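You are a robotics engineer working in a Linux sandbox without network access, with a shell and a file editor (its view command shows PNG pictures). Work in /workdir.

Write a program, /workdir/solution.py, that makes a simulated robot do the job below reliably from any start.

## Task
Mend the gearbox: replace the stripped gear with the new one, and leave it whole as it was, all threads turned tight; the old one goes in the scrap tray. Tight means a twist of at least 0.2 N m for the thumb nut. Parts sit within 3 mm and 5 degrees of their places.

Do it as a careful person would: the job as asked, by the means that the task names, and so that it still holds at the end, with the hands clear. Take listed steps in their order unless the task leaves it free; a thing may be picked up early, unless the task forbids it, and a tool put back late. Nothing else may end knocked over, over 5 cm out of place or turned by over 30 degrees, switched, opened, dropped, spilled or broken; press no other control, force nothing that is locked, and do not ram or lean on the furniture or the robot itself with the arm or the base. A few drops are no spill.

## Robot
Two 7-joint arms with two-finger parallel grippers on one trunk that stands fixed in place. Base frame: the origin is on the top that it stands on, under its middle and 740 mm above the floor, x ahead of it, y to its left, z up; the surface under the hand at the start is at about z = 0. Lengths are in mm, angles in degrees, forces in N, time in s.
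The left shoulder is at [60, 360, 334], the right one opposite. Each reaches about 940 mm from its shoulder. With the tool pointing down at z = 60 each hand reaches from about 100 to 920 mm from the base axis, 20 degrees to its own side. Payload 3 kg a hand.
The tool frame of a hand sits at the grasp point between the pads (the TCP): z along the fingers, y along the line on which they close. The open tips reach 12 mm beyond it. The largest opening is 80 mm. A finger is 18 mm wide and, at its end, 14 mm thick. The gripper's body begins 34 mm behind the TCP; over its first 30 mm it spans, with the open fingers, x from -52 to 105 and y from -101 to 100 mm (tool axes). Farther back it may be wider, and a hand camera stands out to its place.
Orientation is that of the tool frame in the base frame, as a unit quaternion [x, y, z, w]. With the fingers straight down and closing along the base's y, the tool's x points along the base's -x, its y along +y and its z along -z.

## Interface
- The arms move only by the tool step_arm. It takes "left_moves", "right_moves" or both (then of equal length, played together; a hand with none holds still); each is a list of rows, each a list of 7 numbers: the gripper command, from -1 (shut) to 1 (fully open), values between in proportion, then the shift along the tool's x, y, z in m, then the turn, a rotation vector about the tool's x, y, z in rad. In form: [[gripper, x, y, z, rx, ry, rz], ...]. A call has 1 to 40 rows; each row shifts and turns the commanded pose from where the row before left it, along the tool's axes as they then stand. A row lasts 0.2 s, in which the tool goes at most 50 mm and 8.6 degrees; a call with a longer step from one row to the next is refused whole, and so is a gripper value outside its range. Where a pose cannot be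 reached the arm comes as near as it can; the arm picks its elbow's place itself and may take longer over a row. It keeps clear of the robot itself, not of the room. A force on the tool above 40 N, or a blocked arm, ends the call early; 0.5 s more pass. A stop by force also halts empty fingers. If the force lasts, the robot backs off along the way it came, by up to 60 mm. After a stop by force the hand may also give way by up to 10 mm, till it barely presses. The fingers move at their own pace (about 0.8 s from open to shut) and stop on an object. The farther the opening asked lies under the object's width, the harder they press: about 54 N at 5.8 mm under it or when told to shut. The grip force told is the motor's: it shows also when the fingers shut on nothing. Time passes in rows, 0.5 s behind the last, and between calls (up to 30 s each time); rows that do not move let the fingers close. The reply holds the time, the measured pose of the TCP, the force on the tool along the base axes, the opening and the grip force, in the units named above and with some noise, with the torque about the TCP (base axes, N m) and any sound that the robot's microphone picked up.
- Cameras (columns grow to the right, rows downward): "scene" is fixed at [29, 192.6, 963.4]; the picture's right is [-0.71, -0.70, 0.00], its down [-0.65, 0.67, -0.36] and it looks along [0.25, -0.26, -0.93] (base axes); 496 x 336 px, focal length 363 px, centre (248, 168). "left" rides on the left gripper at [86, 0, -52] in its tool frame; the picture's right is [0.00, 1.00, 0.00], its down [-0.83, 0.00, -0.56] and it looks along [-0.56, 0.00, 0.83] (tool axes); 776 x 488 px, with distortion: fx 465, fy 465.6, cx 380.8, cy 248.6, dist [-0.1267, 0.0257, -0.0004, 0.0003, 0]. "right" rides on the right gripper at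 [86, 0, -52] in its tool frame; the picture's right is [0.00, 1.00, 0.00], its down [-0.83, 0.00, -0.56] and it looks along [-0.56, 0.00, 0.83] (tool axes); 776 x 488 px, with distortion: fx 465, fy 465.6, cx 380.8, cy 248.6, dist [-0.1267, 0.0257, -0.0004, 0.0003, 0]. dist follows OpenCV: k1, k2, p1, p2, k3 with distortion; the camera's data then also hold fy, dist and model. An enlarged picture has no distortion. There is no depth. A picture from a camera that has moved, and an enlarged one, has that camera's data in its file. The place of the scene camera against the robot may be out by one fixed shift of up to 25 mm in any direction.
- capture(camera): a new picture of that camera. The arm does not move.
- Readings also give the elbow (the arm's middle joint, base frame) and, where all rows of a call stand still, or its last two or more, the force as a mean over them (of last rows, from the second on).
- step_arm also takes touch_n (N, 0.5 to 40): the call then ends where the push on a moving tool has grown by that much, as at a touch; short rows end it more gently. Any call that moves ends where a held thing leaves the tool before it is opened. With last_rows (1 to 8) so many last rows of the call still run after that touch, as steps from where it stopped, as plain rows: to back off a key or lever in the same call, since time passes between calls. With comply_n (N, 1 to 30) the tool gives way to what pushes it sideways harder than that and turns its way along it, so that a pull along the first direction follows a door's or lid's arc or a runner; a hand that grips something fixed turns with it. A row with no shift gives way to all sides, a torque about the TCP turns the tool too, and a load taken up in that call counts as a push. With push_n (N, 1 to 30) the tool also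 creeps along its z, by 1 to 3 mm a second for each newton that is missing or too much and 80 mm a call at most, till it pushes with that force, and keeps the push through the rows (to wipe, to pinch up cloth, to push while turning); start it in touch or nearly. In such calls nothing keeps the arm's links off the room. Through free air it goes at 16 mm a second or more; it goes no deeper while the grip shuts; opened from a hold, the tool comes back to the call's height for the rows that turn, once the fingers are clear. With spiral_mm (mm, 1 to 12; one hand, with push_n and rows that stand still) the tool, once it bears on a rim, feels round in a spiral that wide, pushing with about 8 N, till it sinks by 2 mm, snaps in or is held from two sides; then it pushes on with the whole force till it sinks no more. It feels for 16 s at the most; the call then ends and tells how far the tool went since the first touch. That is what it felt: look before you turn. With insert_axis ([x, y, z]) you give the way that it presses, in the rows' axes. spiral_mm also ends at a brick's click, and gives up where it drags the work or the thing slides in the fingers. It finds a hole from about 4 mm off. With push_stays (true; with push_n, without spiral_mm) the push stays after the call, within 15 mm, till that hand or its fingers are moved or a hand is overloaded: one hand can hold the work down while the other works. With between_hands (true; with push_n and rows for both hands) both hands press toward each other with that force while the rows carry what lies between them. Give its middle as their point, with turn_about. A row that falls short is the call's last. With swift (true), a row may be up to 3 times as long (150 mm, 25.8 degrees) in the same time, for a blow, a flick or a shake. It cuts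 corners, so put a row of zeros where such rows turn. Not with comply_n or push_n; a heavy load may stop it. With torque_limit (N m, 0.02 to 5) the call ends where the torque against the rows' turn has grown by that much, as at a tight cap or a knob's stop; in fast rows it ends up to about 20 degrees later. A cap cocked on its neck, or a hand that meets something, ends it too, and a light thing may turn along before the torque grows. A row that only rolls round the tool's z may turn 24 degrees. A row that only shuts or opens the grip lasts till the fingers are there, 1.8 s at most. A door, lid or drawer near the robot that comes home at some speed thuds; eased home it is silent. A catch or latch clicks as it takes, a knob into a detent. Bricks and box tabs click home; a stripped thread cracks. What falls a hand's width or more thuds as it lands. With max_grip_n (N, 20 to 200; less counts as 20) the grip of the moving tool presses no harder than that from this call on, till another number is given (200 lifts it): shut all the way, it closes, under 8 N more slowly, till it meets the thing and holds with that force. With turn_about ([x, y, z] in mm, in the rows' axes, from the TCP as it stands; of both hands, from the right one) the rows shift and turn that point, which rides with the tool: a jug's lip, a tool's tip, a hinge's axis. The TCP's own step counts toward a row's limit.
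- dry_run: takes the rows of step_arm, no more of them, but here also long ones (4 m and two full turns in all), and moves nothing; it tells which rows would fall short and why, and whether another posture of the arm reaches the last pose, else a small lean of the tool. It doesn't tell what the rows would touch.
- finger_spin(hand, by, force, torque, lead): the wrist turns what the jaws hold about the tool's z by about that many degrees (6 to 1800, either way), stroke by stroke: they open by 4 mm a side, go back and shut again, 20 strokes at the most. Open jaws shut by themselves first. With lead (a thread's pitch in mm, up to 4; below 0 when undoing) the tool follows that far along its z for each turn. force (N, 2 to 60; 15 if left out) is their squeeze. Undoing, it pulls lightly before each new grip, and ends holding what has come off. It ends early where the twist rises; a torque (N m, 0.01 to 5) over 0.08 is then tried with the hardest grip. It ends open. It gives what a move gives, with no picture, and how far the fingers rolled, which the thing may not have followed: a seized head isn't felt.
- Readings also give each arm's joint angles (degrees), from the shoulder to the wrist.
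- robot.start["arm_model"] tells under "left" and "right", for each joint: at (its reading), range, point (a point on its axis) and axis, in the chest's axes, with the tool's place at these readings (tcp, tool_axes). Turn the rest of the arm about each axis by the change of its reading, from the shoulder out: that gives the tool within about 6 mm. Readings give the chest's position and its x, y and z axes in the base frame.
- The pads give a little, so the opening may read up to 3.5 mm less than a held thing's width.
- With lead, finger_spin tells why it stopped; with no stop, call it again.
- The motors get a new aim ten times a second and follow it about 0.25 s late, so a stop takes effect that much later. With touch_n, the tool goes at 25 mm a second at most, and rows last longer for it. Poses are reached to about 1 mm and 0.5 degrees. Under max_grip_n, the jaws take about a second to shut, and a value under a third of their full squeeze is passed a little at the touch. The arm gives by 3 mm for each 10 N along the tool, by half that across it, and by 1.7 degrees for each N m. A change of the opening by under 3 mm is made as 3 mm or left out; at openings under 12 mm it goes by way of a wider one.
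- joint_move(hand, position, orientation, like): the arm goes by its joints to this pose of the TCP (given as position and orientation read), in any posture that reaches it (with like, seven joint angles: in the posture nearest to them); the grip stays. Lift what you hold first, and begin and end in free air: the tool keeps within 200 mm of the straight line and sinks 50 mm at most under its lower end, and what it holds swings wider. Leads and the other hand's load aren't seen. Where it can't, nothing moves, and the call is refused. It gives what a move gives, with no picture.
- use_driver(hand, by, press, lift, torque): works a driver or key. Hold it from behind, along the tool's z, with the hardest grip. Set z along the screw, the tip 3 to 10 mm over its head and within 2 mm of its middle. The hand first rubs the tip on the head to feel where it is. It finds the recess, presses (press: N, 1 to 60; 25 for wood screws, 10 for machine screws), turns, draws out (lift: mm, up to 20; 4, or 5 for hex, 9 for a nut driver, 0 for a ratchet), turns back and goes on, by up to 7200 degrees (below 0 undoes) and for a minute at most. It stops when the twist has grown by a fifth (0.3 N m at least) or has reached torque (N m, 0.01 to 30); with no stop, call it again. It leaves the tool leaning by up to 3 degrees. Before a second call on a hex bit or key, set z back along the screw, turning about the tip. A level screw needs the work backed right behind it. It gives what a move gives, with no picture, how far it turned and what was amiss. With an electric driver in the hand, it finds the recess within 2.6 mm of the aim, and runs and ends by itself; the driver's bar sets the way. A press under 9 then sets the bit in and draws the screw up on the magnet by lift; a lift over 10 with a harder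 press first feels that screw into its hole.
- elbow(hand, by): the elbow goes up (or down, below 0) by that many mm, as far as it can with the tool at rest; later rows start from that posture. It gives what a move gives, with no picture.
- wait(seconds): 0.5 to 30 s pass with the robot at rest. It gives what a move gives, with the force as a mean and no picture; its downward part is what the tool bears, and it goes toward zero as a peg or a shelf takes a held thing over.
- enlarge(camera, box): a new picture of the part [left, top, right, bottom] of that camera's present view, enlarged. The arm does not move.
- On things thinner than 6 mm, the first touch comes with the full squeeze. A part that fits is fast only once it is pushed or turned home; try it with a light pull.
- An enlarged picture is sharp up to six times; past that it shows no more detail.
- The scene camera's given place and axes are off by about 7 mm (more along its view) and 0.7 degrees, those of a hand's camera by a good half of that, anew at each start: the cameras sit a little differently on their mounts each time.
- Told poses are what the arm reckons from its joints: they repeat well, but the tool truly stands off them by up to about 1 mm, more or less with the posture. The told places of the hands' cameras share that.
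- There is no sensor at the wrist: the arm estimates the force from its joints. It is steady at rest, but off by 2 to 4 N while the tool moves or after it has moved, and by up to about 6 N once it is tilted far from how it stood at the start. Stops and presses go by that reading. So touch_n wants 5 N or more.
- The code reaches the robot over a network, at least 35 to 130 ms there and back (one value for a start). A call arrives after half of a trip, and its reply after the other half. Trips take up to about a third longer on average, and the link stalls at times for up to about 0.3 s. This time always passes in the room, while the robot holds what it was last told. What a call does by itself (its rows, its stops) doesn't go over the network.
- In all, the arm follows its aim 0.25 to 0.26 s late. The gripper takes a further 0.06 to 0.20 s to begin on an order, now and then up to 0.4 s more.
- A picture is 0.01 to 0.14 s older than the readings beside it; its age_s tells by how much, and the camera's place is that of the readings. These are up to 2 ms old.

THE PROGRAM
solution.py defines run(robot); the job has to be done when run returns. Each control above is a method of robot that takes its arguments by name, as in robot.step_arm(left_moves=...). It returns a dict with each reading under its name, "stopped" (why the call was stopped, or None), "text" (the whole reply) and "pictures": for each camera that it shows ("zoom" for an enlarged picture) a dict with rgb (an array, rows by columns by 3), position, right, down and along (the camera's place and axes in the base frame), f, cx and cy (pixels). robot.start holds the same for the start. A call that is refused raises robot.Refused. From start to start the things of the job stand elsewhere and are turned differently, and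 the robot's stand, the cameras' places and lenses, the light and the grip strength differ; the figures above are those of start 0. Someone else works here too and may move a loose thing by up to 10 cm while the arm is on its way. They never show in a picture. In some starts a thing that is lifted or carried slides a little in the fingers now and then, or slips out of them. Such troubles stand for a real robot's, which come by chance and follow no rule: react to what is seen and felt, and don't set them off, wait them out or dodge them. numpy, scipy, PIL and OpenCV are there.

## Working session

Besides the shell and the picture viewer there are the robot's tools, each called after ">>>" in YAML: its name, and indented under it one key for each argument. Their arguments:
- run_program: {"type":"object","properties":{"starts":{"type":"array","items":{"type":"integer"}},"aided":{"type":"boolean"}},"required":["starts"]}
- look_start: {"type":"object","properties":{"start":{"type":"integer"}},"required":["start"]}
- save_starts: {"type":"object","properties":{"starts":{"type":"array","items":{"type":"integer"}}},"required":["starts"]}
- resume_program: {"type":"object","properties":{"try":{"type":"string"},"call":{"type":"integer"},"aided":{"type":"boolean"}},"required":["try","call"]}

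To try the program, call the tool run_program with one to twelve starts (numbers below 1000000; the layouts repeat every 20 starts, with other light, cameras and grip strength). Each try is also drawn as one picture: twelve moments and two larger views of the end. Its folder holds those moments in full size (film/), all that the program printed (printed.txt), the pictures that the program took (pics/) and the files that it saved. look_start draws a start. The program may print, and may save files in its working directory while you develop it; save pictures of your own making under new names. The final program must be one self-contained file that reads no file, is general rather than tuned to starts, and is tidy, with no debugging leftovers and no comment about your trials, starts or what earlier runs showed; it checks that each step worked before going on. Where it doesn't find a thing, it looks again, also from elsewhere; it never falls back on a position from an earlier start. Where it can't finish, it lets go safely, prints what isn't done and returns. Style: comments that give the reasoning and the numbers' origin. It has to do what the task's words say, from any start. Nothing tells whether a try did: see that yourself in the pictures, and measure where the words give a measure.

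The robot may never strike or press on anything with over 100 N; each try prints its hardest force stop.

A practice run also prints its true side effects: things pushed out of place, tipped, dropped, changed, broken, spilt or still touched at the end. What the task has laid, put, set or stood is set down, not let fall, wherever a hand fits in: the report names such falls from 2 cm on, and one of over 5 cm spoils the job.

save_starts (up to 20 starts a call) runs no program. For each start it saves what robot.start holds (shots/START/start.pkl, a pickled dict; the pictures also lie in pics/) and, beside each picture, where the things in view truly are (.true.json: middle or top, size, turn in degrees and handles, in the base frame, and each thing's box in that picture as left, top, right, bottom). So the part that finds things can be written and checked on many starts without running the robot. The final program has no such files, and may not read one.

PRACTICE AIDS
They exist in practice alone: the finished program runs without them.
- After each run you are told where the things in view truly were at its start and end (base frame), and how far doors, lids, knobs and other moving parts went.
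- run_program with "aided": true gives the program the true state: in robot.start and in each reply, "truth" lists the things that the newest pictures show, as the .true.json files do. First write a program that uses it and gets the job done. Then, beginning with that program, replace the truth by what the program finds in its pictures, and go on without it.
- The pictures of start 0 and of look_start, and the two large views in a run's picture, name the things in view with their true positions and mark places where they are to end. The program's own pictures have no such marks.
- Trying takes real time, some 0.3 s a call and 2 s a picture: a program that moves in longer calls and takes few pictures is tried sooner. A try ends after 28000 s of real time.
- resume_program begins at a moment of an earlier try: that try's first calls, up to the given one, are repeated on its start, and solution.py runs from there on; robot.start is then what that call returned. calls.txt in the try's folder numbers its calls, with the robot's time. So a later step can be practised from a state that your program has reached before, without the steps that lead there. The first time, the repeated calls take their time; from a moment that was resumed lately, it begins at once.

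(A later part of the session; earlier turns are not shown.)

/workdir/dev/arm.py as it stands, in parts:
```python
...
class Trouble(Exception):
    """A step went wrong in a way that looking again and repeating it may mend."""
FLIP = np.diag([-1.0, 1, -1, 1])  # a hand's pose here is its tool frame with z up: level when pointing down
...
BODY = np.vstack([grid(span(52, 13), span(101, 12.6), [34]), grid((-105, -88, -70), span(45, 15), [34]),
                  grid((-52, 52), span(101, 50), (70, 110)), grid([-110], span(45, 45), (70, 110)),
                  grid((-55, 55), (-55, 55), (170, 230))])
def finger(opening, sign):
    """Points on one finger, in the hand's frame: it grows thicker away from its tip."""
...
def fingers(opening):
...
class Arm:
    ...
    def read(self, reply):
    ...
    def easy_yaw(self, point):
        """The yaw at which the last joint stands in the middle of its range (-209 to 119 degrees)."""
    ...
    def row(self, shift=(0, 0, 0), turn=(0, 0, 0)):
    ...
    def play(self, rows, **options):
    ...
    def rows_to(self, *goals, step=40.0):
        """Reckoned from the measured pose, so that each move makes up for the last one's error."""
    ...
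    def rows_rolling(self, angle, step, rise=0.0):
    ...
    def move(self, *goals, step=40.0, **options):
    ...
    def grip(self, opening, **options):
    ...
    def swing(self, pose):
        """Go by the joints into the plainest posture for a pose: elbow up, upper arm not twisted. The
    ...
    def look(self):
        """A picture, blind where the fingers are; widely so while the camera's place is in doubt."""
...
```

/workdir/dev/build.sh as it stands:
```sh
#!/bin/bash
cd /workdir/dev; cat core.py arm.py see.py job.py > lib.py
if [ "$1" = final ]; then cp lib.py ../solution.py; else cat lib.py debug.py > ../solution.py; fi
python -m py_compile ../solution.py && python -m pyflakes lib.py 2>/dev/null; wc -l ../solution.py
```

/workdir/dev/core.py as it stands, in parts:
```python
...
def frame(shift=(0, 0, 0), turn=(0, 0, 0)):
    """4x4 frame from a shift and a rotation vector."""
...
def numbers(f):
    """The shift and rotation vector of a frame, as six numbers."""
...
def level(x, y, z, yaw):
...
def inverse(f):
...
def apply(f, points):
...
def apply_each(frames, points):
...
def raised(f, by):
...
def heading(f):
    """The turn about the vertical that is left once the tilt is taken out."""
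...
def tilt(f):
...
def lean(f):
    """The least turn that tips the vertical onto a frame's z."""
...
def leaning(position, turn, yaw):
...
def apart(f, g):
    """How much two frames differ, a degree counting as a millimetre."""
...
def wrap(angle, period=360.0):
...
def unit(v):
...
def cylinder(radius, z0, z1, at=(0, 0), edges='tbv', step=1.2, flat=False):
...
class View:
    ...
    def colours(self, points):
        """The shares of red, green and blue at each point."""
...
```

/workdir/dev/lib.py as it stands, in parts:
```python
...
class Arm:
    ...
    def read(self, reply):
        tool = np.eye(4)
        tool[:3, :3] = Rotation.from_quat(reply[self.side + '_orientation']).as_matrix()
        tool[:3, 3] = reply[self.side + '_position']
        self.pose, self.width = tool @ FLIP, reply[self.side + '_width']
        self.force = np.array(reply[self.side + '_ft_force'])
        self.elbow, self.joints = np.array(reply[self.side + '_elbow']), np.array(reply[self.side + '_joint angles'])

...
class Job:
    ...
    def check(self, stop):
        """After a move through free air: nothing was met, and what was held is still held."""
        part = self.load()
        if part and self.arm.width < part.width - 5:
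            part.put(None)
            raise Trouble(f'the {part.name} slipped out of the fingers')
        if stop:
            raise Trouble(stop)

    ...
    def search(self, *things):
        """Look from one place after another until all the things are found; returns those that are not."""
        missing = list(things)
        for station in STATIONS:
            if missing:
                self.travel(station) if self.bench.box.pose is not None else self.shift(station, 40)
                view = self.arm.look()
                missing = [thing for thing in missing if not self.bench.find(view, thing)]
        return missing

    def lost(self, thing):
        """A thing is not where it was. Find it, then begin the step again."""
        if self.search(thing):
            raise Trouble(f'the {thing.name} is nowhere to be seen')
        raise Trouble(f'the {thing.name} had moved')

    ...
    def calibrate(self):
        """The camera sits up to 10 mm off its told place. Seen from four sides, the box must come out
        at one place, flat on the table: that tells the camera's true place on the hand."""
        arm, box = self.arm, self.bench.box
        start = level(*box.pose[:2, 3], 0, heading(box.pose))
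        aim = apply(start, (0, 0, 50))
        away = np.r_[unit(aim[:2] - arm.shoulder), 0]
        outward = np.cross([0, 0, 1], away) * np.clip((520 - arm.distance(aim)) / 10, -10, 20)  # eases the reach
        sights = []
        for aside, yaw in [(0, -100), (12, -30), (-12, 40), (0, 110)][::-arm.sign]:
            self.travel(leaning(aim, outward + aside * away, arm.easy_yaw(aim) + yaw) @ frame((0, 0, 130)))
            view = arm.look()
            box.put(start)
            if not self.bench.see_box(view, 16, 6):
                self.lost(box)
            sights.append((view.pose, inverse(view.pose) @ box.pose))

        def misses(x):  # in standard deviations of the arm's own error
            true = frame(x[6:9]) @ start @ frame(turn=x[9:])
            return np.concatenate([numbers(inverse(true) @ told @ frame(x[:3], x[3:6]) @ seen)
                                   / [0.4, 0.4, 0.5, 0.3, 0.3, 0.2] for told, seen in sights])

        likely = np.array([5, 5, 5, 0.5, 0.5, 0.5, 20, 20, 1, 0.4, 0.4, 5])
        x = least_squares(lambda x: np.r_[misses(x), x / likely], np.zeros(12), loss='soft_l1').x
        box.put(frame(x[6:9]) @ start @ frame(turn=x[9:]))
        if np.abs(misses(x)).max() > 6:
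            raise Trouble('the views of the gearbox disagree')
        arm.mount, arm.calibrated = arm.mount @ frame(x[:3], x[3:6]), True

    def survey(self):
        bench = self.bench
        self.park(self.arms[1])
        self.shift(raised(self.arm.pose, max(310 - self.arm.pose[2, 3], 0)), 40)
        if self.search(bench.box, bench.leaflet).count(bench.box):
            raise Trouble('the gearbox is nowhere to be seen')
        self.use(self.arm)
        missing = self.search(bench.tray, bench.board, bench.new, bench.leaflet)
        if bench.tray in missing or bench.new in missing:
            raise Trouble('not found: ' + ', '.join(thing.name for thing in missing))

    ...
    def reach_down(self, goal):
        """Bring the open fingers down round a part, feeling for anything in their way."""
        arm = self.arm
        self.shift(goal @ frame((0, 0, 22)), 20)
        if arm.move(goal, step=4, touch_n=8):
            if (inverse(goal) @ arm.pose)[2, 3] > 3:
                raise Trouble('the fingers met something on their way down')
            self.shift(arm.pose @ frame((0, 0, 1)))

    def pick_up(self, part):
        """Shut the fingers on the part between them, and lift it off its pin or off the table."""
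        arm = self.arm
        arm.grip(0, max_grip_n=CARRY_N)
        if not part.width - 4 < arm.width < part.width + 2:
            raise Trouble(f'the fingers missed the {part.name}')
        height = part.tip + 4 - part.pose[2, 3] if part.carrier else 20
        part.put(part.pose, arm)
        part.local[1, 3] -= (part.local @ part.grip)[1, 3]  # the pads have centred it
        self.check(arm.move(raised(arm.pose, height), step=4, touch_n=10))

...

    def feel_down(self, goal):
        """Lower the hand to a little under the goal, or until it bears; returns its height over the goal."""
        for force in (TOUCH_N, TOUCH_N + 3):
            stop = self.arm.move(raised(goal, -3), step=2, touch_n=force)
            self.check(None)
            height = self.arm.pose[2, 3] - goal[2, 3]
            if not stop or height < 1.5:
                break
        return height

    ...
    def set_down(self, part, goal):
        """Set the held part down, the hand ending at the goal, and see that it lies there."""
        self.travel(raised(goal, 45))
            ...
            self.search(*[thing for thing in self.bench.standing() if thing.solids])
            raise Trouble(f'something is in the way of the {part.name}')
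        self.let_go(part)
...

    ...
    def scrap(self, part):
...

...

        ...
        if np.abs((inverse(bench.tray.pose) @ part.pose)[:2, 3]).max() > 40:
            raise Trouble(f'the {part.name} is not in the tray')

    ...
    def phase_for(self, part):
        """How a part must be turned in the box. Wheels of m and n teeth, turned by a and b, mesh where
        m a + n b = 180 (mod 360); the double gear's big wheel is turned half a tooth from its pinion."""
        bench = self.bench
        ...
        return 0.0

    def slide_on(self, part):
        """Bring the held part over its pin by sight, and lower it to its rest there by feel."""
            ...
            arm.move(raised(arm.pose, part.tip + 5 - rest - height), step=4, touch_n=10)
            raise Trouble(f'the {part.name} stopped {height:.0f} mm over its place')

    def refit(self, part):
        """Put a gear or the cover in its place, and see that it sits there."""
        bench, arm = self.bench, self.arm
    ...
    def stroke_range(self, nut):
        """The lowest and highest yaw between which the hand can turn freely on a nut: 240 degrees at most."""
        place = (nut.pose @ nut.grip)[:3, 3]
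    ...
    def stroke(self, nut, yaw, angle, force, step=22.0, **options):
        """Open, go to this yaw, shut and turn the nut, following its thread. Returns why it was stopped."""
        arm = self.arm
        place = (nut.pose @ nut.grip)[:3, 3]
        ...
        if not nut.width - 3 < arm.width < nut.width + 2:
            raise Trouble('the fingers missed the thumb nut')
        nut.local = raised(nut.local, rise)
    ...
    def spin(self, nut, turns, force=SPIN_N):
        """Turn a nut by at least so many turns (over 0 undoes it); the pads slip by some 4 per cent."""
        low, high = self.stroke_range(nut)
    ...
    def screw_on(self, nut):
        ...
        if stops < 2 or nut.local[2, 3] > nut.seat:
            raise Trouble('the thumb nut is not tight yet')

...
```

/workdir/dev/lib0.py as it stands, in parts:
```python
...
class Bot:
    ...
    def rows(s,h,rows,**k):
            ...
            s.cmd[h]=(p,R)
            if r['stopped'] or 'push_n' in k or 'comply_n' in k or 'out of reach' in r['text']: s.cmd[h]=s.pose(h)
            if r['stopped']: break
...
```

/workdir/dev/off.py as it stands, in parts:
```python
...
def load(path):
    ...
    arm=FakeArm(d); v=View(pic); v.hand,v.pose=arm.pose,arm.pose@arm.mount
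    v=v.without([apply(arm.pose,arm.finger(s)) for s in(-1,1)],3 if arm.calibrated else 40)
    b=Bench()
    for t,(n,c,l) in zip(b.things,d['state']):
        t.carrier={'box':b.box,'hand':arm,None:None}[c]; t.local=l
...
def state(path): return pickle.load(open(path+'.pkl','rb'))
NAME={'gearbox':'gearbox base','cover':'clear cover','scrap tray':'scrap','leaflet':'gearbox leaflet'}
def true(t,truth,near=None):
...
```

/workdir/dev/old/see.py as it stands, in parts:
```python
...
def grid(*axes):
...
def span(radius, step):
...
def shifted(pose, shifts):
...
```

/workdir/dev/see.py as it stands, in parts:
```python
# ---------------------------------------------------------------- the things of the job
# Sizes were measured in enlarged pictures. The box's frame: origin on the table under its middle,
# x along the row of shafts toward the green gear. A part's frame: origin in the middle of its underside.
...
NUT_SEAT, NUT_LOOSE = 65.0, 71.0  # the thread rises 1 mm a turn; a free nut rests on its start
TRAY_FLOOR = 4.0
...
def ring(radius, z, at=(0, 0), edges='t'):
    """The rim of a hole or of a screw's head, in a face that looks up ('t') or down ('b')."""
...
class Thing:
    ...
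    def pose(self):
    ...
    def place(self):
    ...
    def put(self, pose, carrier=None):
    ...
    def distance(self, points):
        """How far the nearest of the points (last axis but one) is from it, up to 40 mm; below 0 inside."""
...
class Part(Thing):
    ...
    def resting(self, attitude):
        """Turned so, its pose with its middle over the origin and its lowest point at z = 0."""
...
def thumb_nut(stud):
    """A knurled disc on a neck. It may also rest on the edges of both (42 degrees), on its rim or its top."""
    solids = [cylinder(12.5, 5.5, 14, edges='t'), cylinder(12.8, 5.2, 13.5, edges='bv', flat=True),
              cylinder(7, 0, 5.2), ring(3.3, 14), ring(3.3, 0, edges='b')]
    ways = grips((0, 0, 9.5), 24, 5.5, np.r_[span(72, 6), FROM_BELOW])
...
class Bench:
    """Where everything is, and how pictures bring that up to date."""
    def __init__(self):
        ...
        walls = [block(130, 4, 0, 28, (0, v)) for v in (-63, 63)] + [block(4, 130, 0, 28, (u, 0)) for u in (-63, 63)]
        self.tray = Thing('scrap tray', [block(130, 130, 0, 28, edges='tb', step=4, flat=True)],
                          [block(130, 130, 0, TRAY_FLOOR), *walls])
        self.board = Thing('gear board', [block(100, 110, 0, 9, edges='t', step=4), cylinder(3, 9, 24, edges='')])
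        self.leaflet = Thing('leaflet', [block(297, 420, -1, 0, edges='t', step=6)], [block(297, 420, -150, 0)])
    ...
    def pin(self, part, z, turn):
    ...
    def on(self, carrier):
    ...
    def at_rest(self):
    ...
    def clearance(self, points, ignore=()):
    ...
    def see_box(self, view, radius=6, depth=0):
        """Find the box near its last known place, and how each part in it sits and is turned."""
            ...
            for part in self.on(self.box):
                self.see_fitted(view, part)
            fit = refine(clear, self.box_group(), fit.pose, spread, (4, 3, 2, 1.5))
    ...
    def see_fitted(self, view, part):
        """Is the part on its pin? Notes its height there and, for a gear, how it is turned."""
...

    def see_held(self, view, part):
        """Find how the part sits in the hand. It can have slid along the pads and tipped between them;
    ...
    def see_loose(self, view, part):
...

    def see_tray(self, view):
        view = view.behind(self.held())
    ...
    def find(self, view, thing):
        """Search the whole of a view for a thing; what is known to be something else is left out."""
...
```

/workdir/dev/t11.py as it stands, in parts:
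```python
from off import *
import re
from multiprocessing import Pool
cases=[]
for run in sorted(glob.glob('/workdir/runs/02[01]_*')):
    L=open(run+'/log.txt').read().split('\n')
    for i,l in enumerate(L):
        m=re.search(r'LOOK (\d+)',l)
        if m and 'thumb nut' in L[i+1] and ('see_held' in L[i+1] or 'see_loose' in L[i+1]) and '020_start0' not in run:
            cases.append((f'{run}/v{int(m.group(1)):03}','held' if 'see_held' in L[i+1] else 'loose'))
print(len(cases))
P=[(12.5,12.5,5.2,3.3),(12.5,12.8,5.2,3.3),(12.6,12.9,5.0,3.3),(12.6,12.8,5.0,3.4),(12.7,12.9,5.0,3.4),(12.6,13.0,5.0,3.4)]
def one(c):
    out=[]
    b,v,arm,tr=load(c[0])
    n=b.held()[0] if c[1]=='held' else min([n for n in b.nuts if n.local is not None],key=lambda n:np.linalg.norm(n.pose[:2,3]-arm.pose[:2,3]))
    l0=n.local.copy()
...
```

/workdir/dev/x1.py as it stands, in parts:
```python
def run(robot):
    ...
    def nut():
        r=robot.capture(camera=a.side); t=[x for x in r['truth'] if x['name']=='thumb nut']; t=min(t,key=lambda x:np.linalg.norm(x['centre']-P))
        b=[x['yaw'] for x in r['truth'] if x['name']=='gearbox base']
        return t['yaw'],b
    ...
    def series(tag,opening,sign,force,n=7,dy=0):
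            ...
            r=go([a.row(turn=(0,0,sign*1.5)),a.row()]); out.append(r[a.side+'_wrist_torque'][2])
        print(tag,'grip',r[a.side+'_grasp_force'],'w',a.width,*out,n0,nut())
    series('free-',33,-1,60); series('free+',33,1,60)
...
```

```bash
cd /workdir/dev && python - <<'E'
s=open('see.py').read()
s=s.replace("""cylinder(12.5, 5.5, 14, edges='t'), cylinder(12.8, 5.2, 13.5, edges='bv', flat=True),
              cylinder(7, 0, 5.2), ring(3.3, 14), ring(3.3, 0, edges='b')]""","""cylinder(12.5, 5.2, 14, edges='t'), cylinder(12.8, 5.2, 13.5, edges='bv', flat=True),
              cylinder(7, 0, 5.2, edges='bv'), ring(3.3, 14), ring(3.3, -0.5, edges='b')]""")
open('see.py','w').write(s)
E
cat > job.py <<'E'


# ---------------------------------------------------------------- the job

# Pointing down, an arm turns its hand easily between these distances from its shoulder, and tolerably
# up to SPARE beyond them.
NEAR, FAR, SPARE = 430.0, 740.0, 60.0
LOOK = 60.0  # from this far over its grip, the hand's camera has a part near the middle of its picture
CARRY_N, SPIN_N, TIGHTEN_N = 40, 25, 60  # at 25 N the pads slip on a seated nut before it can be overdone
TOUCH_N = 6  # just over the force estimate's error
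TIGHT = 0.4  # N m: twice what is asked, since the estimate is off by up to 0.15
EMPTY = 13.0  # an opening under this is narrower than anything that is held here
MIDDLE = level(380, 0, 250, 0)  # free air between the arms, over the box and short of the leaflet
MEETING = (355, 0, 245)  # where the hands meet, pointing at each other, well over the box
# Places to look from. The hand stays under 420 mm: the wrist must keep clear of the shelf over the table.
STATIONS = [leaning(position, (0, pitch, 0), 0) for position, pitch in (
    ((350, 0, 410), 30), ((350, 0, 380), 12), ((380, -200, 300), 34), ((380, 200, 300), 34), ((330, 0, 300), 42))]


def backed(pose, by):
    """A hand's pose, drawn back along its fingers."""
    return pose @ frame((0, 0, by))


class Job:
    def __init__(self, robot):
        self.arms = [Arm(robot, 'left'), Arm(robot, 'right')]
        self.arm = self.arms[0]  # the one at work; the other waits on its perch
        self.bench = Bench()
        self.misses = 0  # failed tries of the present step

    # ------------------------------------------------------------ getting about

    def load(self):
        return next(iter(self.bench.on(self.arm)), None)

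    def check(self, stop=None):
        """After a move: what was held is still held, and nothing stopped the arm."""
        arm, part = self.arm, self.load()
        if part and stop:
            arm.play([arm.row()] * 2)  # lets the fingers shut, if they have come to be empty
        if part and arm.width < EMPTY:
            part.put(None)
            raise Trouble(f'the {part.name} slipped out of the fingers')
        if stop:
            raise Trouble(stop)

    def feel(self, goal, step, force):
        """Go toward a pose until something is in the way; says whether something was."""
        stop = self.arm.move(goal, step=step, touch_n=force)
        if stop and 'left the tool' in stop:
            self.check(stop)
        self.check()
        return bool(stop)

    def shift(self, goal, step=10):
        self.check(self.arm.move(goal, step=step))

    def travel(self, goal):
        """Up, across and down, as low as leaves 10 mm of room: what falls then falls least. Over the
        table 35 mm are kept, for a part may lie there unseen."""
        arm, part = self.arm, self.load()
        points = np.vstack([BODY, fingers(arm.opening or arm.width)] + ([apply(part.local, part.corners)] if part else []))
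        options = []
        for height in np.arange(60, 320, 10):
            ends = [raised(pose, max(height - pose[2, 3], 0)) for pose in (arm.pose, goal)]
            swept = apply_each(arm.way(*ends, 12), points)
            room = min(self.bench.clearance(swept).min(), swept[..., 2].min() - 25, 10)
            options.append((room, -height, ends))
            if room == 10:
                break
        self.check(arm.move(*max(options, key=lambda o: o[:2])[2], goal, step=22 if part else 40))

    def straighten(self):
        """Undo the twist that the arm gathers as it picks its elbow's place move by move."""
        self.travel(MIDDLE)
        self.check(self.arm.swing(MIDDLE))

    def retire(self, arm):
        self.check(arm.swing(arm.gate) or arm.move(arm.perch))

    def use(self, arm):
        if arm is not self.arm:
            self.straighten()
            self.retire(self.arm)
            self.arm = arm
            self.check(arm.move(arm.gate) or arm.swing(MIDDLE))

    def reach(self, arm, points):
        """By how much the worst of the points lies within the arm's easy range."""
        d = arm.distance(points)
        return np.minimum(d - NEAR, FAR - d).min(-1)

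    def arm_for(self, *points):
        """The arm at work if it suits these points about as well as the other."""
        return max(self.arms, key=lambda arm: min(self.reach(arm, points), 0) + 10 * (arm is self.arm))

    def ease(self, poses, opening):
        """How well the hand fits at each pose. 20 mm of room are plenty for its body and 3 for the
        fingers; the last joint should keep 45 degrees from its stops. After a miss, some other side
        is favoured, so that the next try sees and takes things differently."""
        arm, poses = self.arm, np.asarray(poses)
        body, tips = (self.bench.clearance(apply_each(poses, points)) for points in (BODY, fingers(opening)))
        bend = np.abs(wrap(heading(poses) - arm.easy_yaw(poses[:, :3, 3])))
        stretch = self.reach(arm, apply_each(poses, np.array([[0, 0, 200.0]])))
        return (np.minimum(body, 20) + 3 * np.minimum(body - 4, 0) + 2 * np.minimum(tips, 3) + 20 * np.minimum(tips - 0.5, 0)
                - 0.02 * bend - 0.5 * np.maximum(bend - 115, 0) + 0.2 * np.minimum(stretch + SPARE, 0)
                + 3 * min(self.misses, 2) * np.cos(np.radians(heading(poses) + 137 * self.misses)))

    def ease_at_box(self, poses, opening):
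        """Facing across the box, the camera sees most of it."""
        return self.ease(poses, opening) + 5 * np.abs(np.asarray(poses)[:, :3, 1] @ self.bench.box.pose[:3, 0])

    # ------------------------------------------------------------ looking

    def search(self, *things):
        """Look from one place after another until all the things are found; returns those that are not."""
        missing = list(things)
        for station in STATIONS:
            if missing:
                self.travel(station)
                view = self.arm.look()
                missing = [thing for thing in missing if not self.bench.find(view, thing)]
        return missing

    def locate(self, thing):
        if self.search(thing):
            raise Trouble(f'the {thing.name} is nowhere to be seen')

    def lost(self, thing):
        """A thing is not where it was. Find it, then begin the step again."""
        self.locate(thing)
        raise Trouble(f'the {thing.name} was not in its place')

    def look_at_box(self):
        view = self.arm.look()
        if not self.bench.see_box(view):
            self.lost(self.bench.box)
        return view

    def look_at(self, part):
        if part.carrier is self.bench.box:
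            seen = self.bench.see_fitted(self.look_at_box(), part)
        else:
            seen = self.bench.see_loose(self.arm.look(), part)
        if not seen:
            self.lost(part)

    def calibrate(self, arm):
        """The camera sits up to 10 mm off its told place. Seen from four sides, the box must come out
        at one place, flat on the table: that tells the camera's true place on the hand."""
        box = self.bench.box
        self.use(arm)
        start = level(*box.pose[:2, 3], 0, heading(box.pose))
        aim = apply(start, (0, 0, 50))
        away = np.r_[unit(aim[:2] - arm.shoulder), 0]
        outward = np.cross([0, 0, 1], away) * np.clip((520 - arm.distance(aim)) / 10, -10, 20)  # eases the reach
        sights = []
        for aside, yaw in [(0, -100), (12, -30), (-12, 40), (0, 110)][::-arm.sign]:
            self.travel(backed(leaning(aim, outward + aside * away, arm.easy_yaw(aim) + yaw), 130))
            view = arm.look()
            box.put(start)
            if not self.bench.see_box(view, 16, 6):
                self.lost(box)
            sights.append((view.pose, inverse(view.pose) @ box.pose))

        def misfit(x):  # in standard deviations of the arm's own error
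            true = frame(x[6:9]) @ start @ frame(turn=x[9:])
            return np.concatenate([numbers(inverse(true) @ told @ frame(x[:3], x[3:6]) @ seen)
                                   / [0.4, 0.4, 0.5, 0.3, 0.3, 0.2] for told, seen in sights])

        likely = np.array([5, 5, 5, 0.5, 0.5, 0.5, 20, 20, 1, 0.4, 0.4, 5])
        x = least_squares(lambda x: np.r_[misfit(x), x / likely], np.zeros(12), loss='soft_l1').x
        box.put(frame(x[6:9]) @ start @ frame(turn=x[9:]))
        if np.abs(misfit(x)).max() > 6:
            raise Trouble('the views of the gearbox disagree')
        arm.mount, arm.calibrated = arm.mount @ frame(x[:3], x[3:6]), True

    def make_room(self):
        """Both hands rise over the leaflet's top, and the right one goes to its perch."""
        left, right = self.arms
        self.check(left.move(raised(left.pose, max(310 - left.pose[2, 3], 0)))
                   or right.move(raised(right.pose, max(310 - right.pose[2, 3], 0)), right.gate, right.perch))

    def survey(self):
        bench = self.bench
        if bench.box in self.search(bench.box, bench.leaflet):
            raise Trouble('the gearbox is nowhere to be seen')
        for arm in self.arms:
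            if not arm.calibrated:
                self.calibrate(arm)
        missing = self.search(bench.tray, bench.board, bench.leaflet, bench.new)
        if bench.tray in missing or bench.new in missing:
            raise Trouble('not found: ' + ', '.join(thing.name for thing in missing))

    # ------------------------------------------------------------ taking a part

    def grasp_for(self, part):
        """The best pose of the hand on a part, and the part's width there. In the box a part is taken
        straight from above; elsewhere as straight as the room and a tilt of 40 degrees allow."""
        bench, options = self.bench, []
        in_box = part.carrier is bench.box
        for way in part.ways:
            fit = tilt(way.frames) < 1 if in_box else tilt(part.pose @ way.frames) < 40
            if fit.any():
                frames, opening = way.frames[fit], way.width + 9
                worth = (self.ease_at_box if in_box else self.ease)(part.pose @ frames, opening)
                if part is bench.cover and not in_box:  # the same grip has to do at the box too
                    worth += np.minimum(self.ease(raised(bench.box.pose, part.seat) @ frames, opening) - 10, 0)
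                worth -= 0.4 * np.minimum(tilt(frames), 180 - tilt(frames)) + 1.5 * way.short
                options.append((worth.max(), part.pose @ frames[worth.argmax()], way.width))
        if not options:
            self.lost(part)
        return max(options, key=lambda option: option[0])[1:]

    def come_over(self, part):
        """Bring the open hand over a part until it is seen where it was seen last, for it may be on the
        move. Returns the pose in which to grip it, and its width."""
        arm = self.arm
        goal, width = self.grasp_for(part)
        for _ in range(5):
            arm.opening, before = width + 9, part.place
            self.travel(backed(goal, LOOK))
            self.look_at(part)
            goal, width = self.grasp_for(part)
            moved = np.linalg.norm(part.place - before)
            if moved < 2.5 and apart(backed(goal, LOOK), arm.pose) < 25:
                arm.opening = width + 9
                return goal, width
            if moved > 25:
                break
        raise Trouble(f'the {part.name} has moved')

    def reach_down(self, goal):
        """Bring the open fingers down round a part, feeling for anything in their way."""
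        arm = self.arm
        self.shift(backed(goal, 30), 20)
        if self.feel(goal, 4, 8):
            if (inverse(goal) @ arm.pose)[2, 3] > 3:
                raise Trouble('the fingers met something on their way down')
            self.shift(backed(arm.pose, 1))

    def shut_on(self, arm, part, goal, width):
        """Grip a part. The pads centre and square it; along them it sits as the hand missed its goal."""
        arm.grip(0, max_grip_n=CARRY_N)
        if not width - 5 < arm.width < width + 2.5:
            raise Trouble(f'the fingers missed the {part.name}')
        part.carrier, part.local = arm, frame((inverse(arm.pose) @ goal)[:3, 3] * [1, 0, 1]) @ inverse(goal) @ part.pose

    def pick_up(self, part, goal, width):
        """Lift the part between the fingers off its pin or off the table; put it back if it hangs on."""
        arm, bench = self.arm, self.bench
        pinned, z, turn = part.carrier is bench.box, part.local[2, 3], heading(part.local)
        self.shut_on(arm, part, goal, width)
        start, box = arm.pose, bench.box.pose
        caught = self.feel(raised(start, part.tip + 4 - z if pinned else 20), 4, 10)
        if pinned and not caught and bench.see_box(arm.look(), 6, 6):
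            caught = apply(inverse(box) @ bench.box.pose, (part.along, 0, 0))[2] > 5
        bench.box.put(box)
        if caught:
            self.feel(start, 4, 10)
            self.let_go(part)
            if pinned:
                bench.pin(part, z, turn)
            raise Trouble(f'the {part.name} did not come free')

    def take(self, part, goals):
        """With the arm that suits both the part and the goals, or else the one that suits the part."""
        if part.pose is None:
            self.locate(part)
        arm = self.arm_for(part.place, *goals)
        self.use(arm if self.reach(arm, [part.place, *goals]) > -SPARE else self.arm_for(part.place))
        goal, width = self.come_over(part)
        self.reach_down(goal)
        if part in self.bench.nuts and part.carrier:
            goal = self.unscrew(part)
        self.pick_up(part, goal, width)

    def fetch(self, part, *goals):
        """End with the part upright in a hand that reaches the goals. One that lay overturned goes from
        hand to hand; one that lay on its side, or is in the wrong hand, is laid down and taken anew."""
        for _ in range(5):
            if self.load() is not part:
                self.take(part, goals)
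            if tilt(part.local) > 120:
                self.turn_over(part)
            if tilt(part.local) > 22:
                self.lay_down(part, [self.arm])
            elif goals and self.reach(self.arm, goals) < -SPARE and self.arm_for(*goals) is not self.arm:
                self.lay_down(part, self.arms)
            else:
                return
        raise Trouble(f'the {part.name} cannot be brought upright')

    def turn_over(self, part):
        """The hands point at each other, their fingers crossed, and the free one takes the part's top."""
        giver, taker = self.arm, self.arms[self.arm is self.arms[0]]
        offer = leaning(MEETING, (-90 * giver.sign, 0, 0), 90 * giver.sign)
        facing = leaning(MEETING, (-90 * taker.sign, 0, 0), 0)
        self.bench.see_held(giver.look(), part)
        self.straighten()
        try:
            self.check(giver.swing(offer))
            self.shift(offer @ frame(turn=-lean(part.local @ FLIP)))  # the part's axis along the line between them
            goal = frame((part.pose @ part.grip)[:3, 3] - MEETING) @ facing
            taker.opening = part.width + 20  # each arm is off by up to 1 mm, and so is the part in the hand
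            self.check(taker.move(taker.gate) or taker.swing(backed(goal, LOOK)) or taker.move(backed(goal, 25)))
            self.check(taker.move(goal, step=4, touch_n=8))
            self.shut_on(taker, part, goal, part.width)
            self.arm = taker
        finally:
            idle = giver if self.arm is taker else taker
            idle.grip(min(max(idle.width + 12, 30), 80))
            if tilt(idle.pose) > 45:
                idle.move(backed(idle.pose, LOOK), step=10)
                idle.swing(idle.gate)
            idle.move(idle.perch)
            self.arm.swing(MIDDLE)
        self.check()

    # ------------------------------------------------------------ setting a part down

    def free_spot(self, part, arms):
        """The hand's pose at the nearest bare spot of the table where part and hand have room. A part
        held askew stands as upright as the hand's room over the table allows."""
        bench = self.bench
        for share in np.linspace(0, 1, 21):
            hand = part.resting(frame(turn=-share * lean(inverse(part.local)))) @ inverse(part.local)
            if apply(hand, BODY)[:, 2].min() > 8 and tilt(hand) < 40:
                break
        places = grid(np.arange(140, 500, 14), span(330, 14), [0])
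        poses = np.concatenate([shifted(level(0, 0, 0, yaw), places) for yaw in range(0, 360, 15 if part is bench.cover else 30)])
        room = bench.clearance(apply_each(poses, part.footprint), [bench.table])
        reach = np.min([self.reach(arm, poses[:, None, :3, 3]) for arm in arms], axis=0)
        worth = (np.minimum(room, 30) + 0.1 * np.minimum(reach, 0) + 0.5 * np.minimum(reach + SPARE - 20, 0)
                 - 0.03 * np.linalg.norm(poses[:, :2, 3] - part.place[:2], axis=1))
        good = np.argsort(-worth)[:2000]
        return poses[good[np.argmax(worth[good] + 1.5 * self.ease(poses[good] @ hand, part.opening))]] @ hand

    def feel_down(self, goal):
        """Lower the hand to a little under the goal, or until it bears; returns its height over the goal.
        A stop short of the goal is tried again with more force, as it may have been the estimate's error."""
        for force in (TOUCH_N, TOUCH_N + 3):
            touched = self.feel(raised(goal, -3), 2, force)
            height = self.arm.pose[2, 3] - goal[2, 3]
            if not touched or height < 1.5:
                break
        return height

    def let_go(self, part):
        part.put(part.pose)
        self.arm.grip(min(self.arm.width + 10, 80))

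    def set_down(self, part, goal):
        """Set the held part down, the hand ending at the goal, and see how it lies."""
        self.travel(raised(goal, 36))
        self.shift(raised(goal, 10), 13)
        if self.feel_down(goal) > 6:
            self.shift(raised(self.arm.pose, 20))
            self.search(*[thing for thing in self.bench.at_rest() if thing.solids and thing.carrier is None])
            raise Trouble(f'something is in the way of the {part.name}')
        self.let_go(part)
        self.shift(backed(self.arm.pose, LOOK), 20)
        self.look_at(part)

    def lay_down(self, part, arms):
        self.bench.see_held(self.arm.look(), part)
        self.set_down(part, self.free_spot(part, arms))

    def set_aside(self, part):
        self.fetch(part)
        self.lay_down(part, [self.arm])

    def scrap(self, part):
        bench = self.bench

        def in_tray():
            poses = [level(*bench.tray.place[:2], TRAY_FLOOR, yaw) @ inverse(part.local) for yaw in range(0, 360, 15)]
            return poses[np.argmax(self.ease(poses, part.opening))]

        self.fetch(part, bench.tray.place)
        self.travel(raised(in_tray(), 130))
        view = self.arm.look()
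        bench.see_held(view, part)
        if not bench.see_tray(view):
            self.lost(bench.tray)
        self.set_down(part, in_tray())
        if not bench.in_tray(part):
            raise Trouble(f'the {part.name} is not in the tray')

    # ------------------------------------------------------------ putting parts on their pins

    def phase_for(self, part):
        """How a part must be turned in the box. Wheels of m and n teeth, turned by a and b, mesh where
        m a + n b = 180 (mod 360); the double gear's big wheel is turned half a tooth from its pinion."""
        bench = self.bench
        red, new, green = (heading(inverse(bench.box.pose) @ p.pose) for p in (bench.red, bench.new, bench.green))
        if part is bench.new:  # of the two turns that suit the red gear, the one that lets the blue one in
            return min((-0.6 * red, -0.6 * red + 18), key=lambda a: abs(wrap(10 * a - 14 * green)))
        if part is bench.blue:
            return (180 - 14 * green - wrap(10 * new - 14 * green) / 2) / 22
        return 0.0

    def carrying(self, part, motion):
        """The hand's pose that moves the held part so, in the part's own frame."""
        return part.pose @ motion @ inverse(part.local)

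    def aim(self, part, rest):
        """Bring the held part just over its pin by sight; returns the hand's pose with the part at rest."""
        bench, arm = self.bench, self.arm

        def hand_at(z, turn):
            return bench.box.pose @ level(part.along, 0, z, self.phase_for(part) + turn) @ inverse(part.local)

        turns = np.arange(0, 359, part.pitch or 10)
        turn = turns[np.argmax(self.ease_at_box([hand_at(rest, t) for t in turns], part.opening))]
        self.travel(hand_at(part.tip + 12, turn))
        for _ in range(3):
            bench.see_held(self.look_at_box(), part)
            turn = min(turns, key=lambda t: apart(arm.pose, hand_at(part.tip + 12, t)))
            if apart(arm.pose, hand_at(part.tip + 12, turn)) < 3:
                break
            self.shift(hand_at(part.tip + 12, turn))
        self.shift(hand_at(part.tip + 3, turn), 4)
        self.shift(hand_at(part.tip + 2, turn))
        return hand_at(rest, turn)

    def sway(self, part):
        """Let the cover bear on the studs, 2 mm of the arm's give making about 6 N, and sway it so that
        each end in turn passes over all places within 3 mm: a hole drops on its stud as it passes."""
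        t = np.linspace(0, 2 * np.pi, 38)
        sways = [level(0.7 * np.sin(5 * a), 1.2 * np.sin(3 * a), -1, 1.6 * np.sin(2 * a)) for a in t]
        self.check(self.arm.move(*[self.carrying(part, sway) for sway in sways]))

    def slide_on(self, part):
        """Lower the held part down its pin by feel; returns how far over its rest it stopped."""
        bench, arm = self.bench, self.arm
        rest = NUT_LOOSE if part in bench.nuts else part.seat
        goal = self.aim(part, rest)
        height = self.feel_down(goal)
        if part is bench.cover:
            for _ in range(2):
                if height > 2:
                    self.sway(part)
                    height = self.feel_down(goal)
        elif height > part.tip - rest - 2.5:  # it stands on the pin's tip
            arm.play([arm.row()] * 2, push_n=6, spiral_mm=3, insert_axis=(-(arm.pose @ FLIP)[2, :3]).tolist())
            self.check()
            height = arm.pose[2, 3] - goal[2, 3]
        for angle in (4, -8, 11, -15):  # tooth on tooth: try to either side
            if 1.5 < height < 11 and len(part.phases) > 1:
                self.shift(raised(arm.pose, 2))
                self.shift(self.carrying(part, level(0, 0, 0, angle)))
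                height = self.feel_down(raised(arm.pose, goal[2, 3] - arm.pose[2, 3]))
        return height

    def put_on(self, part):
        """Put a part on its pin. If it will not go down, lay it aside: the next try grips it afresh."""
        bench = self.bench
        self.fetch(part, apply(bench.box.pose, (part.along, 0, 0)))
        height = self.slide_on(part)
        if height > (3.5 if part in bench.nuts else 2):  # a nut may ride up to a turn higher on its thread's start
            self.feel(raised(self.arm.pose, part.tip + 5 - part.pose[2, 3]), 4, 12)
            self.lay_down(part, [self.arm])
            raise Trouble(f'the {part.name} stopped {height:.0f} mm over its place')
        if part is bench.new:  # turn it, and the red gear with it, till the blue one can mesh on both sides
            new, green = (heading(inverse(bench.box.pose) @ p.pose) for p in (part, bench.green))
            self.shift(self.carrying(part, level(0, 0, 0, wrap(14 * green - 10 * new) / 10)))
        self.let_go(part)
        bench.pin(part, NUT_LOOSE if part in bench.nuts else part.seat, heading(inverse(bench.box.pose) @ part.pose))
        self.shift(backed(self.arm.pose, LOOK), 20)

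    def seated(self, part):
        return part.carrier is self.bench.box and part.local[2, 3] <= part.seat

    def refit(self, part):
        """Put a gear or the cover in its place, and see that it sits there."""
        if self.seated(part):
            self.come_over(part)
        else:
            self.put_on(part)
            self.look_at(part)
        if not self.seated(part):
            raise Trouble(f'the {part.name} does not sit down')

    # ------------------------------------------------------------ the thumb nuts

    def on_nut(self, nut, yaw):
        return level(*(nut.pose @ nut.grip)[:3, 3], yaw)

    def stroke_range(self, nut):
        """The lowest and highest yaw between which the hand can turn freely on a nut: 240 degrees at most."""
        yaws = self.arm.easy_yaw(nut.place) + span(120, 10)
        room = self.bench.clearance(apply_each([self.on_nut(nut, yaw) for yaw in yaws], BODY))
        pairs = [(a, b) for a in range(len(yaws)) for b in range(a + 4, len(yaws))]
        a, b = max(pairs, key=lambda p: (min(room[p[0]:p[1] + 1].min(), 6), p[1] - p[0]))
        return yaws[a], yaws[b]

    def stroke(self, nut, yaw, angle, force, step=None, **options):
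        """Open, go to this yaw, shut and turn the nut, following its thread. Returns why it was stopped.
        Near its shoulder the arm is folded, and holds its place only if the hand rolls more slowly."""
        arm = self.arm
        easy, fast = arm.easy_yaw(nut.place), 22 if arm.distance(nut.place) > NEAR + 10 else 14
        arm.opening = nut.opening
        self.check(arm.play([arm.row()] + arm.rows_rolling(yaw - easy - wrap(heading(arm.pose) - easy), fast)))
        rows = arm.rows_to(self.on_nut(nut, yaw))
        rise = np.clip(nut.local[2, 3] + angle / 360, NUT_SEAT, NUT_LOOSE) - nut.local[2, 3]
        arm.opening = 0
        stop = arm.play(rows + [arm.row()] + arm.rows_rolling(angle, step or fast, rise), max_grip_n=force, **options)
        if not nut.width - 3 < arm.width < nut.width + 2:
            raise Trouble('the fingers missed the thumb nut')
        nut.local = raised(nut.local, rise)
        return stop

    def spin(self, nut, turns, force=SPIN_N):
        """Turn a nut by at least so many turns (over 0 undoes it); the pads slip by some 4 per cent."""
        low, high = self.stroke_range(nut)
        count = int(abs(turns) * 360 / 0.96 / (high - low)) + 1
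        angle = turns * 360 / 0.96 / count
        for _ in range(count):
            self.check(self.stroke(nut, (low + high - angle) / 2, angle, force))

    def unscrew(self, nut):
        """Break the nut loose with a firm grip, then spin it off its thread with most of a turn to spare.
        Returns the hand's pose on it."""
        self.spin(nut, 0.2, TIGHTEN_N)
        self.spin(nut, max(NUT_LOOSE - nut.local[2, 3], 0) + 0.9)
        return self.on_nut(nut, heading(self.arm.pose))

    def screw_on(self, nut):
        """Spin the nut down, then tighten it in slow strokes with a firm grip until three end at the torque."""
        arm = self.arm_for(apply(self.bench.box.pose, (nut.along, 0, 0)))
        if nut.carrier is not self.bench.box:
            self.put_on(nut)
        self.use(arm)
        goal, _ = self.come_over(nut)
        if nut.carrier is not self.bench.box:
            raise Trouble('the thumb nut is not on its stud')
        self.reach_down(goal)
        self.spin(nut, NUT_SEAT - nut.local[2, 3] - 0.5)
        low, high = self.stroke_range(nut)
        stops = 0
        for _ in range(30):
            if stops < 3:
                stop = self.stroke(nut, (low + high) / 2 + 20, -40, TIGHTEN_N, 3.0, torque_limit=TIGHT)
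                stops += 'torque' in (stop or '')
        arm.grip(nut.opening)
        self.shift(raised(arm.pose, LOOK), 20)
        self.look_at(nut)
        if stops < 3 or not self.seated(nut):
            raise Trouble('the thumb nut is not tight yet')

    # ------------------------------------------------------------ the whole

    def inspect(self):
        """A last look from high up at the tray, and from closer at every part of the box."""
        bench = self.bench
        self.locate(bench.tray)
        if not (bench.see_loose(self.arm.look(), bench.old) and bench.in_tray(bench.old)):
            self.scrap(bench.old)
        poses = [raised(bench.box.pose, 200) @ level(0, 0, 0, yaw) for yaw in range(0, 360, 10)]
        self.travel(poses[np.argmax(self.ease_at_box(poses, self.arm.opening))])
        view = self.look_at_box()
        for part in bench.parts:
            if part is not bench.old and not (bench.see_fitted(view, part) and self.seated(part)):
                raise Trouble(f'the {part.name} is not seen in its place')

    def leave(self):
        """Set down whatever is still held, and take the hand away."""
        if self.load():
            self.lay_down(self.load(), [self.arm])
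        self.straighten()
        self.retire(self.arm)

    def back_off(self):
        """Open empty fingers a little, and rise clear of the things."""
        arm = self.arm
        if not self.load() and arm.opening == 0:
            arm.grip(min(max(arm.width + 10, 27), 80))
        if arm.pose[2, 3] < 140:
            clear = backed(arm.pose, 0 if self.load() else 20)
            self.check(arm.move(clear, raised(clear, max(140 - clear[2, 3], 0)), step=10))

    def attempt(self, step, *parts, tries=12):
        """Do a step, beginning it again after each trouble; says whether it was done."""
        for self.misses in range(tries):
            try:
                if self.misses:
                    self.back_off()
                if abs(self.arm.joints[2]) > 75 and self.bench.box.pose is not None:  # the upper arm's twist
                    self.straighten()
                step(*parts)
                return True
            except Trouble as trouble:
                print(trouble)
        return False

    def steps(self):
        """The steps in their order, each with what it is called. Of the nuts, the one comes first that
        the arm at work reaches better."""
        bench = self.bench

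        def nuts():
            return sorted(bench.nuts, key=lambda nut: -self.reach(self.arm, [apply(bench.box.pose, (nut.along, 0, 0))]))

        yield 'clearing the view', self.make_room
        yield 'finding the things', self.survey
        for part in (*nuts(), bench.cover, bench.blue):  # the blue gear overlaps the stripped one
            yield f'taking off the {part.name}', self.set_aside, part
        yield 'scrapping the stripped gear', self.scrap, bench.old
        for part in (bench.new, bench.blue, bench.cover):
            yield f'putting on the {part.name}', self.refit, part
        for nut in nuts():
            yield 'screwing on a thumb nut', self.screw_on, nut
        yield 'the last check', self.inspect


def run(robot):
    job = Job(robot)
    for name, *step in job.steps():
        if not job.attempt(*step):
            print(f'Not done: {name}, and all that comes after it.')
            break
    else:
        print('The gearbox is mended, and the stripped gear lies in the scrap tray.')
    if not job.attempt(job.leave, tries=4):
        print('Not done: taking the hand away.')
E
cat > debug.py <<'E'


# ================= dev only
import pickle as _pk, time as _tm, traceback as _tb
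np.set_printoptions(suppress=True,precision=2,linewidth=220)
_D=dict(n=0,t=0,truth=[],calls=0,last=None)
_print=print
def log(*a):
    with open('log.txt','a') as f: _print(f"[{_D['calls']} {_D['t']:.0f}s]",*a,file=f)
def print(*a): log('PRINT',*a); _print(*[str(x)[:60] for x in a])
_order=Arm.order
def _o(self,control,**k):
    def c(**k):
        r=control(**k); _D['t']=r['time_s']; _D['calls']+=1; _D['r']=r
        for l in r.get('text','').split('\n'):
            if 'out of reach' in l or 'sound' in l or 'heard' in l or 'micro' in l: log('TEXT',l[:200])
        return r
    s=_order(self,c,**k); r=_D['r']; rows=k.pop(self.side+'_moves',None)
    log(f'   {self.side[0]}',f'n={len(rows)} {k or ""}' if rows else 'JM',self.pose[:3,3].round(1),f'yaw {heading(self.pose):.1f} tilt {tilt(self.pose):.1f} w {self.width} F',r[self.side+'_ft_force'],'j',np.round(self.joints).astype(int),'ely',round(r[self.side+'_elbow'][1]),('STOP '+s[:110]) if s else ''); return s
Arm.order=_o
class _Rob:
    def __init__(s,r): s.r=r; s.start=r.start; s.Refused=r.Refused
    def capture(s,**k):
        r=s.r.capture(**k); _D['calls']+=1; _D['truth']=r.get('truth') or []; _D['pic']=r['pictures'][k['camera']]; return r
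    def __getattr__(s,n): return getattr(s.r,n)
def _state(job):
    b=job.bench
    return [(t.name,'box' if t.carrier is b.box else 'hand' if t.carrier else None,None if t.local is None else t.local.copy()) for t in b.things]
_look=Arm.look
def _l(self):
    v=_look(self); _D['n']+=1; log('LOOK',_D['n']); job=_D['job']
    _pk.dump(dict(pic={k:x for k,x in _D['pic'].items() if k!='rgb'},side=self.side,pose=self.pose,mount=self.mount,mounts=[a.mount for a in job.arms],width=self.width,calibrated=self.calibrated,truth=_D['truth'],calls=_D['calls'],
        state=_state(job)),open(f"v{_D['n']:03}.pkl",'wb'))
    cv2.imwrite(f"v{_D['n']:03}.png",v.rgb[:,:,::-1]); return v
Arm.look=_l
_NAME={'gearbox':'gearbox base','cover':'clear cover','scrap tray':'scrap','leaflet':'gearbox leaflet'}
def _err(t):
    if t.local is None: return ''
    c=[x for x in _D['truth'] if x['name']==_NAME.get(t.name,t.name)]
    p=apply(t.pose,(0,0,{'gearbox':38.5,'scrap tray':4,'gear board':12,'leaflet':0}.get(t.name,t.high[2]/2)))
    if not c: return f'at {p.round(1)} tilt {tilt(t.pose):.1f}'
    x=min(c,key=lambda x:np.linalg.norm(p-x.get('centre',x.get('top'))))
    return f"at {p.round(0)} err {(p-x.get('centre',x.get('top'))).round(1)} yaw {wrap(heading(t.pose)-x['yaw'],getattr(t,'pitch',360) or 1e-3):.1f} tilt {tilt(t.pose):.1f}/{x.get('tilt')}"
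_bf=best_fit
def best_fit(*a):
    r=_bf(*a); _D['sh'].append(round(float(r.share),2)); return r
def _wrap_see(name):
    f=getattr(Bench,name)
    def g(self,view,*a):
        outer=_D.get('sh'); _D['sh']=[]; t0=_tm.process_time(); r=f(self,view,*a)
        t=a[0] if a and isinstance(a[0],Thing) else self.tray if name=='see_tray' else self.box
        if outer is None: log(' ',name,t.name,bool(r),_err(t),f'h {t.local[2,3]-t.seat:.1f}' if name=='see_fitted' else '',numbers(t.local).round(1) if name=='see_held' else '',f'{_tm.process_time()-t0:.1f}s',str(_D['sh']).replace("'",'').replace(' ','')[:150])
        else: outer.append(t.name[:3]+str(max(_D['sh'],default=0)))
        _D['sh']=outer; return r
    setattr(Bench,name,g)
for _n in [n for n in vars(Bench) if n.startswith('see_') or n=='find']: _wrap_see(_n)
def _wrap_step(name):
    f=getattr(Job,name)
    def g(self,*a,**k):
        if name not in('feel_down','grasp_for'): log(name.upper(),*[x.name for x in a if isinstance(x,Thing)])
        r=f(self,*a,**k)
        if name in('feel_down','slide_on'): log('  ->',name,np.round(r,1))
        if name=='grasp_for': log('    grasp',r[0][:3,3].round(),f'yaw {heading(r[0]):.0f} tilt {tilt(r[0]):.0f} askew {tilt(inverse(r[0])@a[0].pose):.0f} w {r[1]:.0f} body',self.bench.clearance(apply(r[0],BODY)).round(),'tips',self.bench.clearance(apply(r[0],fingers(r[1]+9))).round(1))
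        return r
    setattr(Job,name,g)
for _n in 'survey calibrate search set_aside scrap refit screw_on unscrew slide_on sway pick_up set_down retire feel_down turn_over inspect leave back_off grasp_for'.split(): _wrap_step(_n)
_init=Job.__init__
def _i(self,robot): _init(self,robot); _D['job']=self
Job.__init__=_i
_run=run
def run(robot):
    try: _run(_Rob(robot))
    except Exception: log(_tb.format_exc()); _print(_tb.format_exc()[-300:])
    log('END')
E
./build.sh
```

```text
1572 ../solution.py
```

```bash
cd /workdir/dev && wc -l core.py arm.py see.py job.py && python - <<'E'
s=open('off.py').read()
s=s.replace("apply(arm.pose,arm.finger(s))","apply(arm.pose,finger(arm.width,s))")
s=s.replace("for t,(n,c,l) in zip(b.things,d['state']):","st=d['state']\n    for t,(n,c,l) in zip(b.things[:4]+b.parts,st[:4]+st[-8:]):")
s+='''
import re
def events(pattern):
    """(path of look, name of see-function, part name, line) from the logs"""
    for f in sorted(glob.glob(f'/workdir/runs/{pattern}/log.txt')):
        n=None
        for l in open(f):
            m=re.search(r'LOOK (\\d+)',l)
            if m: n=int(m[1])
            m=re.search(r'\\]   (see_\\w+|find) (.+?) (True|False)',l)
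            if m: yield f[:-7]+f'v{n:03}',m[1],m[2],l.strip()
def err(t,truth):
    x=true(t,truth)
    return (t.place-x['centre']).round(1),round(wrap(heading(t.pose)-x['yaw'],t.pitch or 1e-3),1),round(float(tilt(t.pose)),1),x.get('tilt')
'''
open('off.py','w').write(s)
E
cat > t20.py <<'E'
from off import *
import time
from multiprocessing import Pool
ev=[e for e in events('02[01]_*') if e[1]=='see_loose']
def f(e):
    b,v,arm,truth=load(e[0])
    c=[p for p in b.parts if p.name==e[2] and p.carrier is None and p.local is not None]
    p=min(c,key=lambda p:np.linalg.norm(p.place-arm.pose[:3,3])); t=time.time()
    ok=b.see_loose(v,p)
    if not ok: return e,False,None,None,0
    w=np.median(v.colours(apply(p.pose,p.bulk[0].corners*[.6,.6,1])),axis=0)@[1,0,-1]
    return e,ok,err(p,truth),w,time.time()-t
with Pool(2) as P: R=P.map(f,ev)
pickle.dump(R,open('/tmp/t20.pkl','wb'))
for n in sorted({e[2] for e in ev}):
    r=[x for x in R if x[0][2]==n and x[1]]; E=np.array([x[2][0] for x in r])
    print(n,len(r),'mean',E.mean(0),'max',abs(E).max(0),'yaw',max(abs(x[2][1]) for x in r),'warm',np.percentile([x[3] for x in r],[0,50,100]),'t',np.mean([x[4] for x in r]).round(1))
for e,ok,er,w,t in R:
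    if not ok or ' False' in e[3] or abs(er[0][2])>2 or abs(er[2]-er[3])>5 or (e[2]!='stripped gear' and abs(er[0]).max()>2): print(e[0][14:],e[2],ok,er,'| was',e[3].split(e[2])[1][:14])
E
time OMP_NUM_THREADS=1 python t20.py
```

```text
  416 core.py
  130 arm.py
  325 see.py
  627 job.py
 1498 total
blue gear 30 mean [-0.01 -0.07  0.27] max [1.  1.2 0.9] yaw 8.2 warm [-0.37 -0.32 -0.2 ] t 1.2
cover 29 mean [ 0.08 -0.19 -0.38] max [1.8 1.9 1.6] yaw 0.8 warm [-0.02  0.02  0.05] t 1.0
new gear 19 mean [0.31 0.03 0.52] max [1.4 1.1 1.5] yaw 1.6 warm [0.02 0.07 0.1 ] t 2.0
stripped gear 17 mean [-0.94 -0.41  1.05] max [3.2 3.9 1.8] yaw 0.8 warm [0.24 0.27 0.32] t 2.2
thumb nut 66 mean [-1.42 11.65 -1.79] max [ 86.9 287.8  64. ] yaw 0.0 warm [0.28 0.39 0.46] t 0.4
020_start0/v017 thumb nut True (array([ 67.8, 101. ,   1.4]), np.float64(-0.0), 39.4, 180) | was  False [0.11] 
020_start0/v019 thumb nut True (array([-86.9, 166.1,   0.4]), np.float64(-0.0), 22.4, 180) | was  False [0.3] a
020_start0/v021 thumb nut True (array([-1.1,  1.7, -2.6]), np.float64(-0.0), 178.4, 180) | was  True [0.67] a
020_start0/v042 thumb nut True (array([-1.3, -0.2, -4.7]), np.float64(-0.0), 0.4, 180) | was  True [0.71] a
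020_start0/v045 thumb nut True (array([-1.2, -0.4, -4. ]), np.float64(-0.0), 0.2, 180) | was  True [0.74] a
020_start0/v047 thumb nut True (array([ 0.9,  1.3, -3.3]), np.float64(0.0), 178.6, 180) | was  True [0.74] a
020_start0/v066 thumb nut True (array([-32.4, 212.7, -64. ]), np.float64(0.0), 90.5, 180) | was  False [0.3] a
020_start0/v068 thumb nut True (array([-47.1, 287.8, -62.5]), np.float64(0.0), 18.7, 180) | was  False [0.32] 
020_start0/v074 thumb nut False None | was  True [0.52] a
020_start0/v075 thumb nut False None | was  True [0.5] at
020_start0/v076 thumb nut False None | was  False [0.46] 
020_start5/v011 thumb nut False None | was  True [0.84] a
real	2m2.251s
user	3m58.262s
sys	0m2.210s
```

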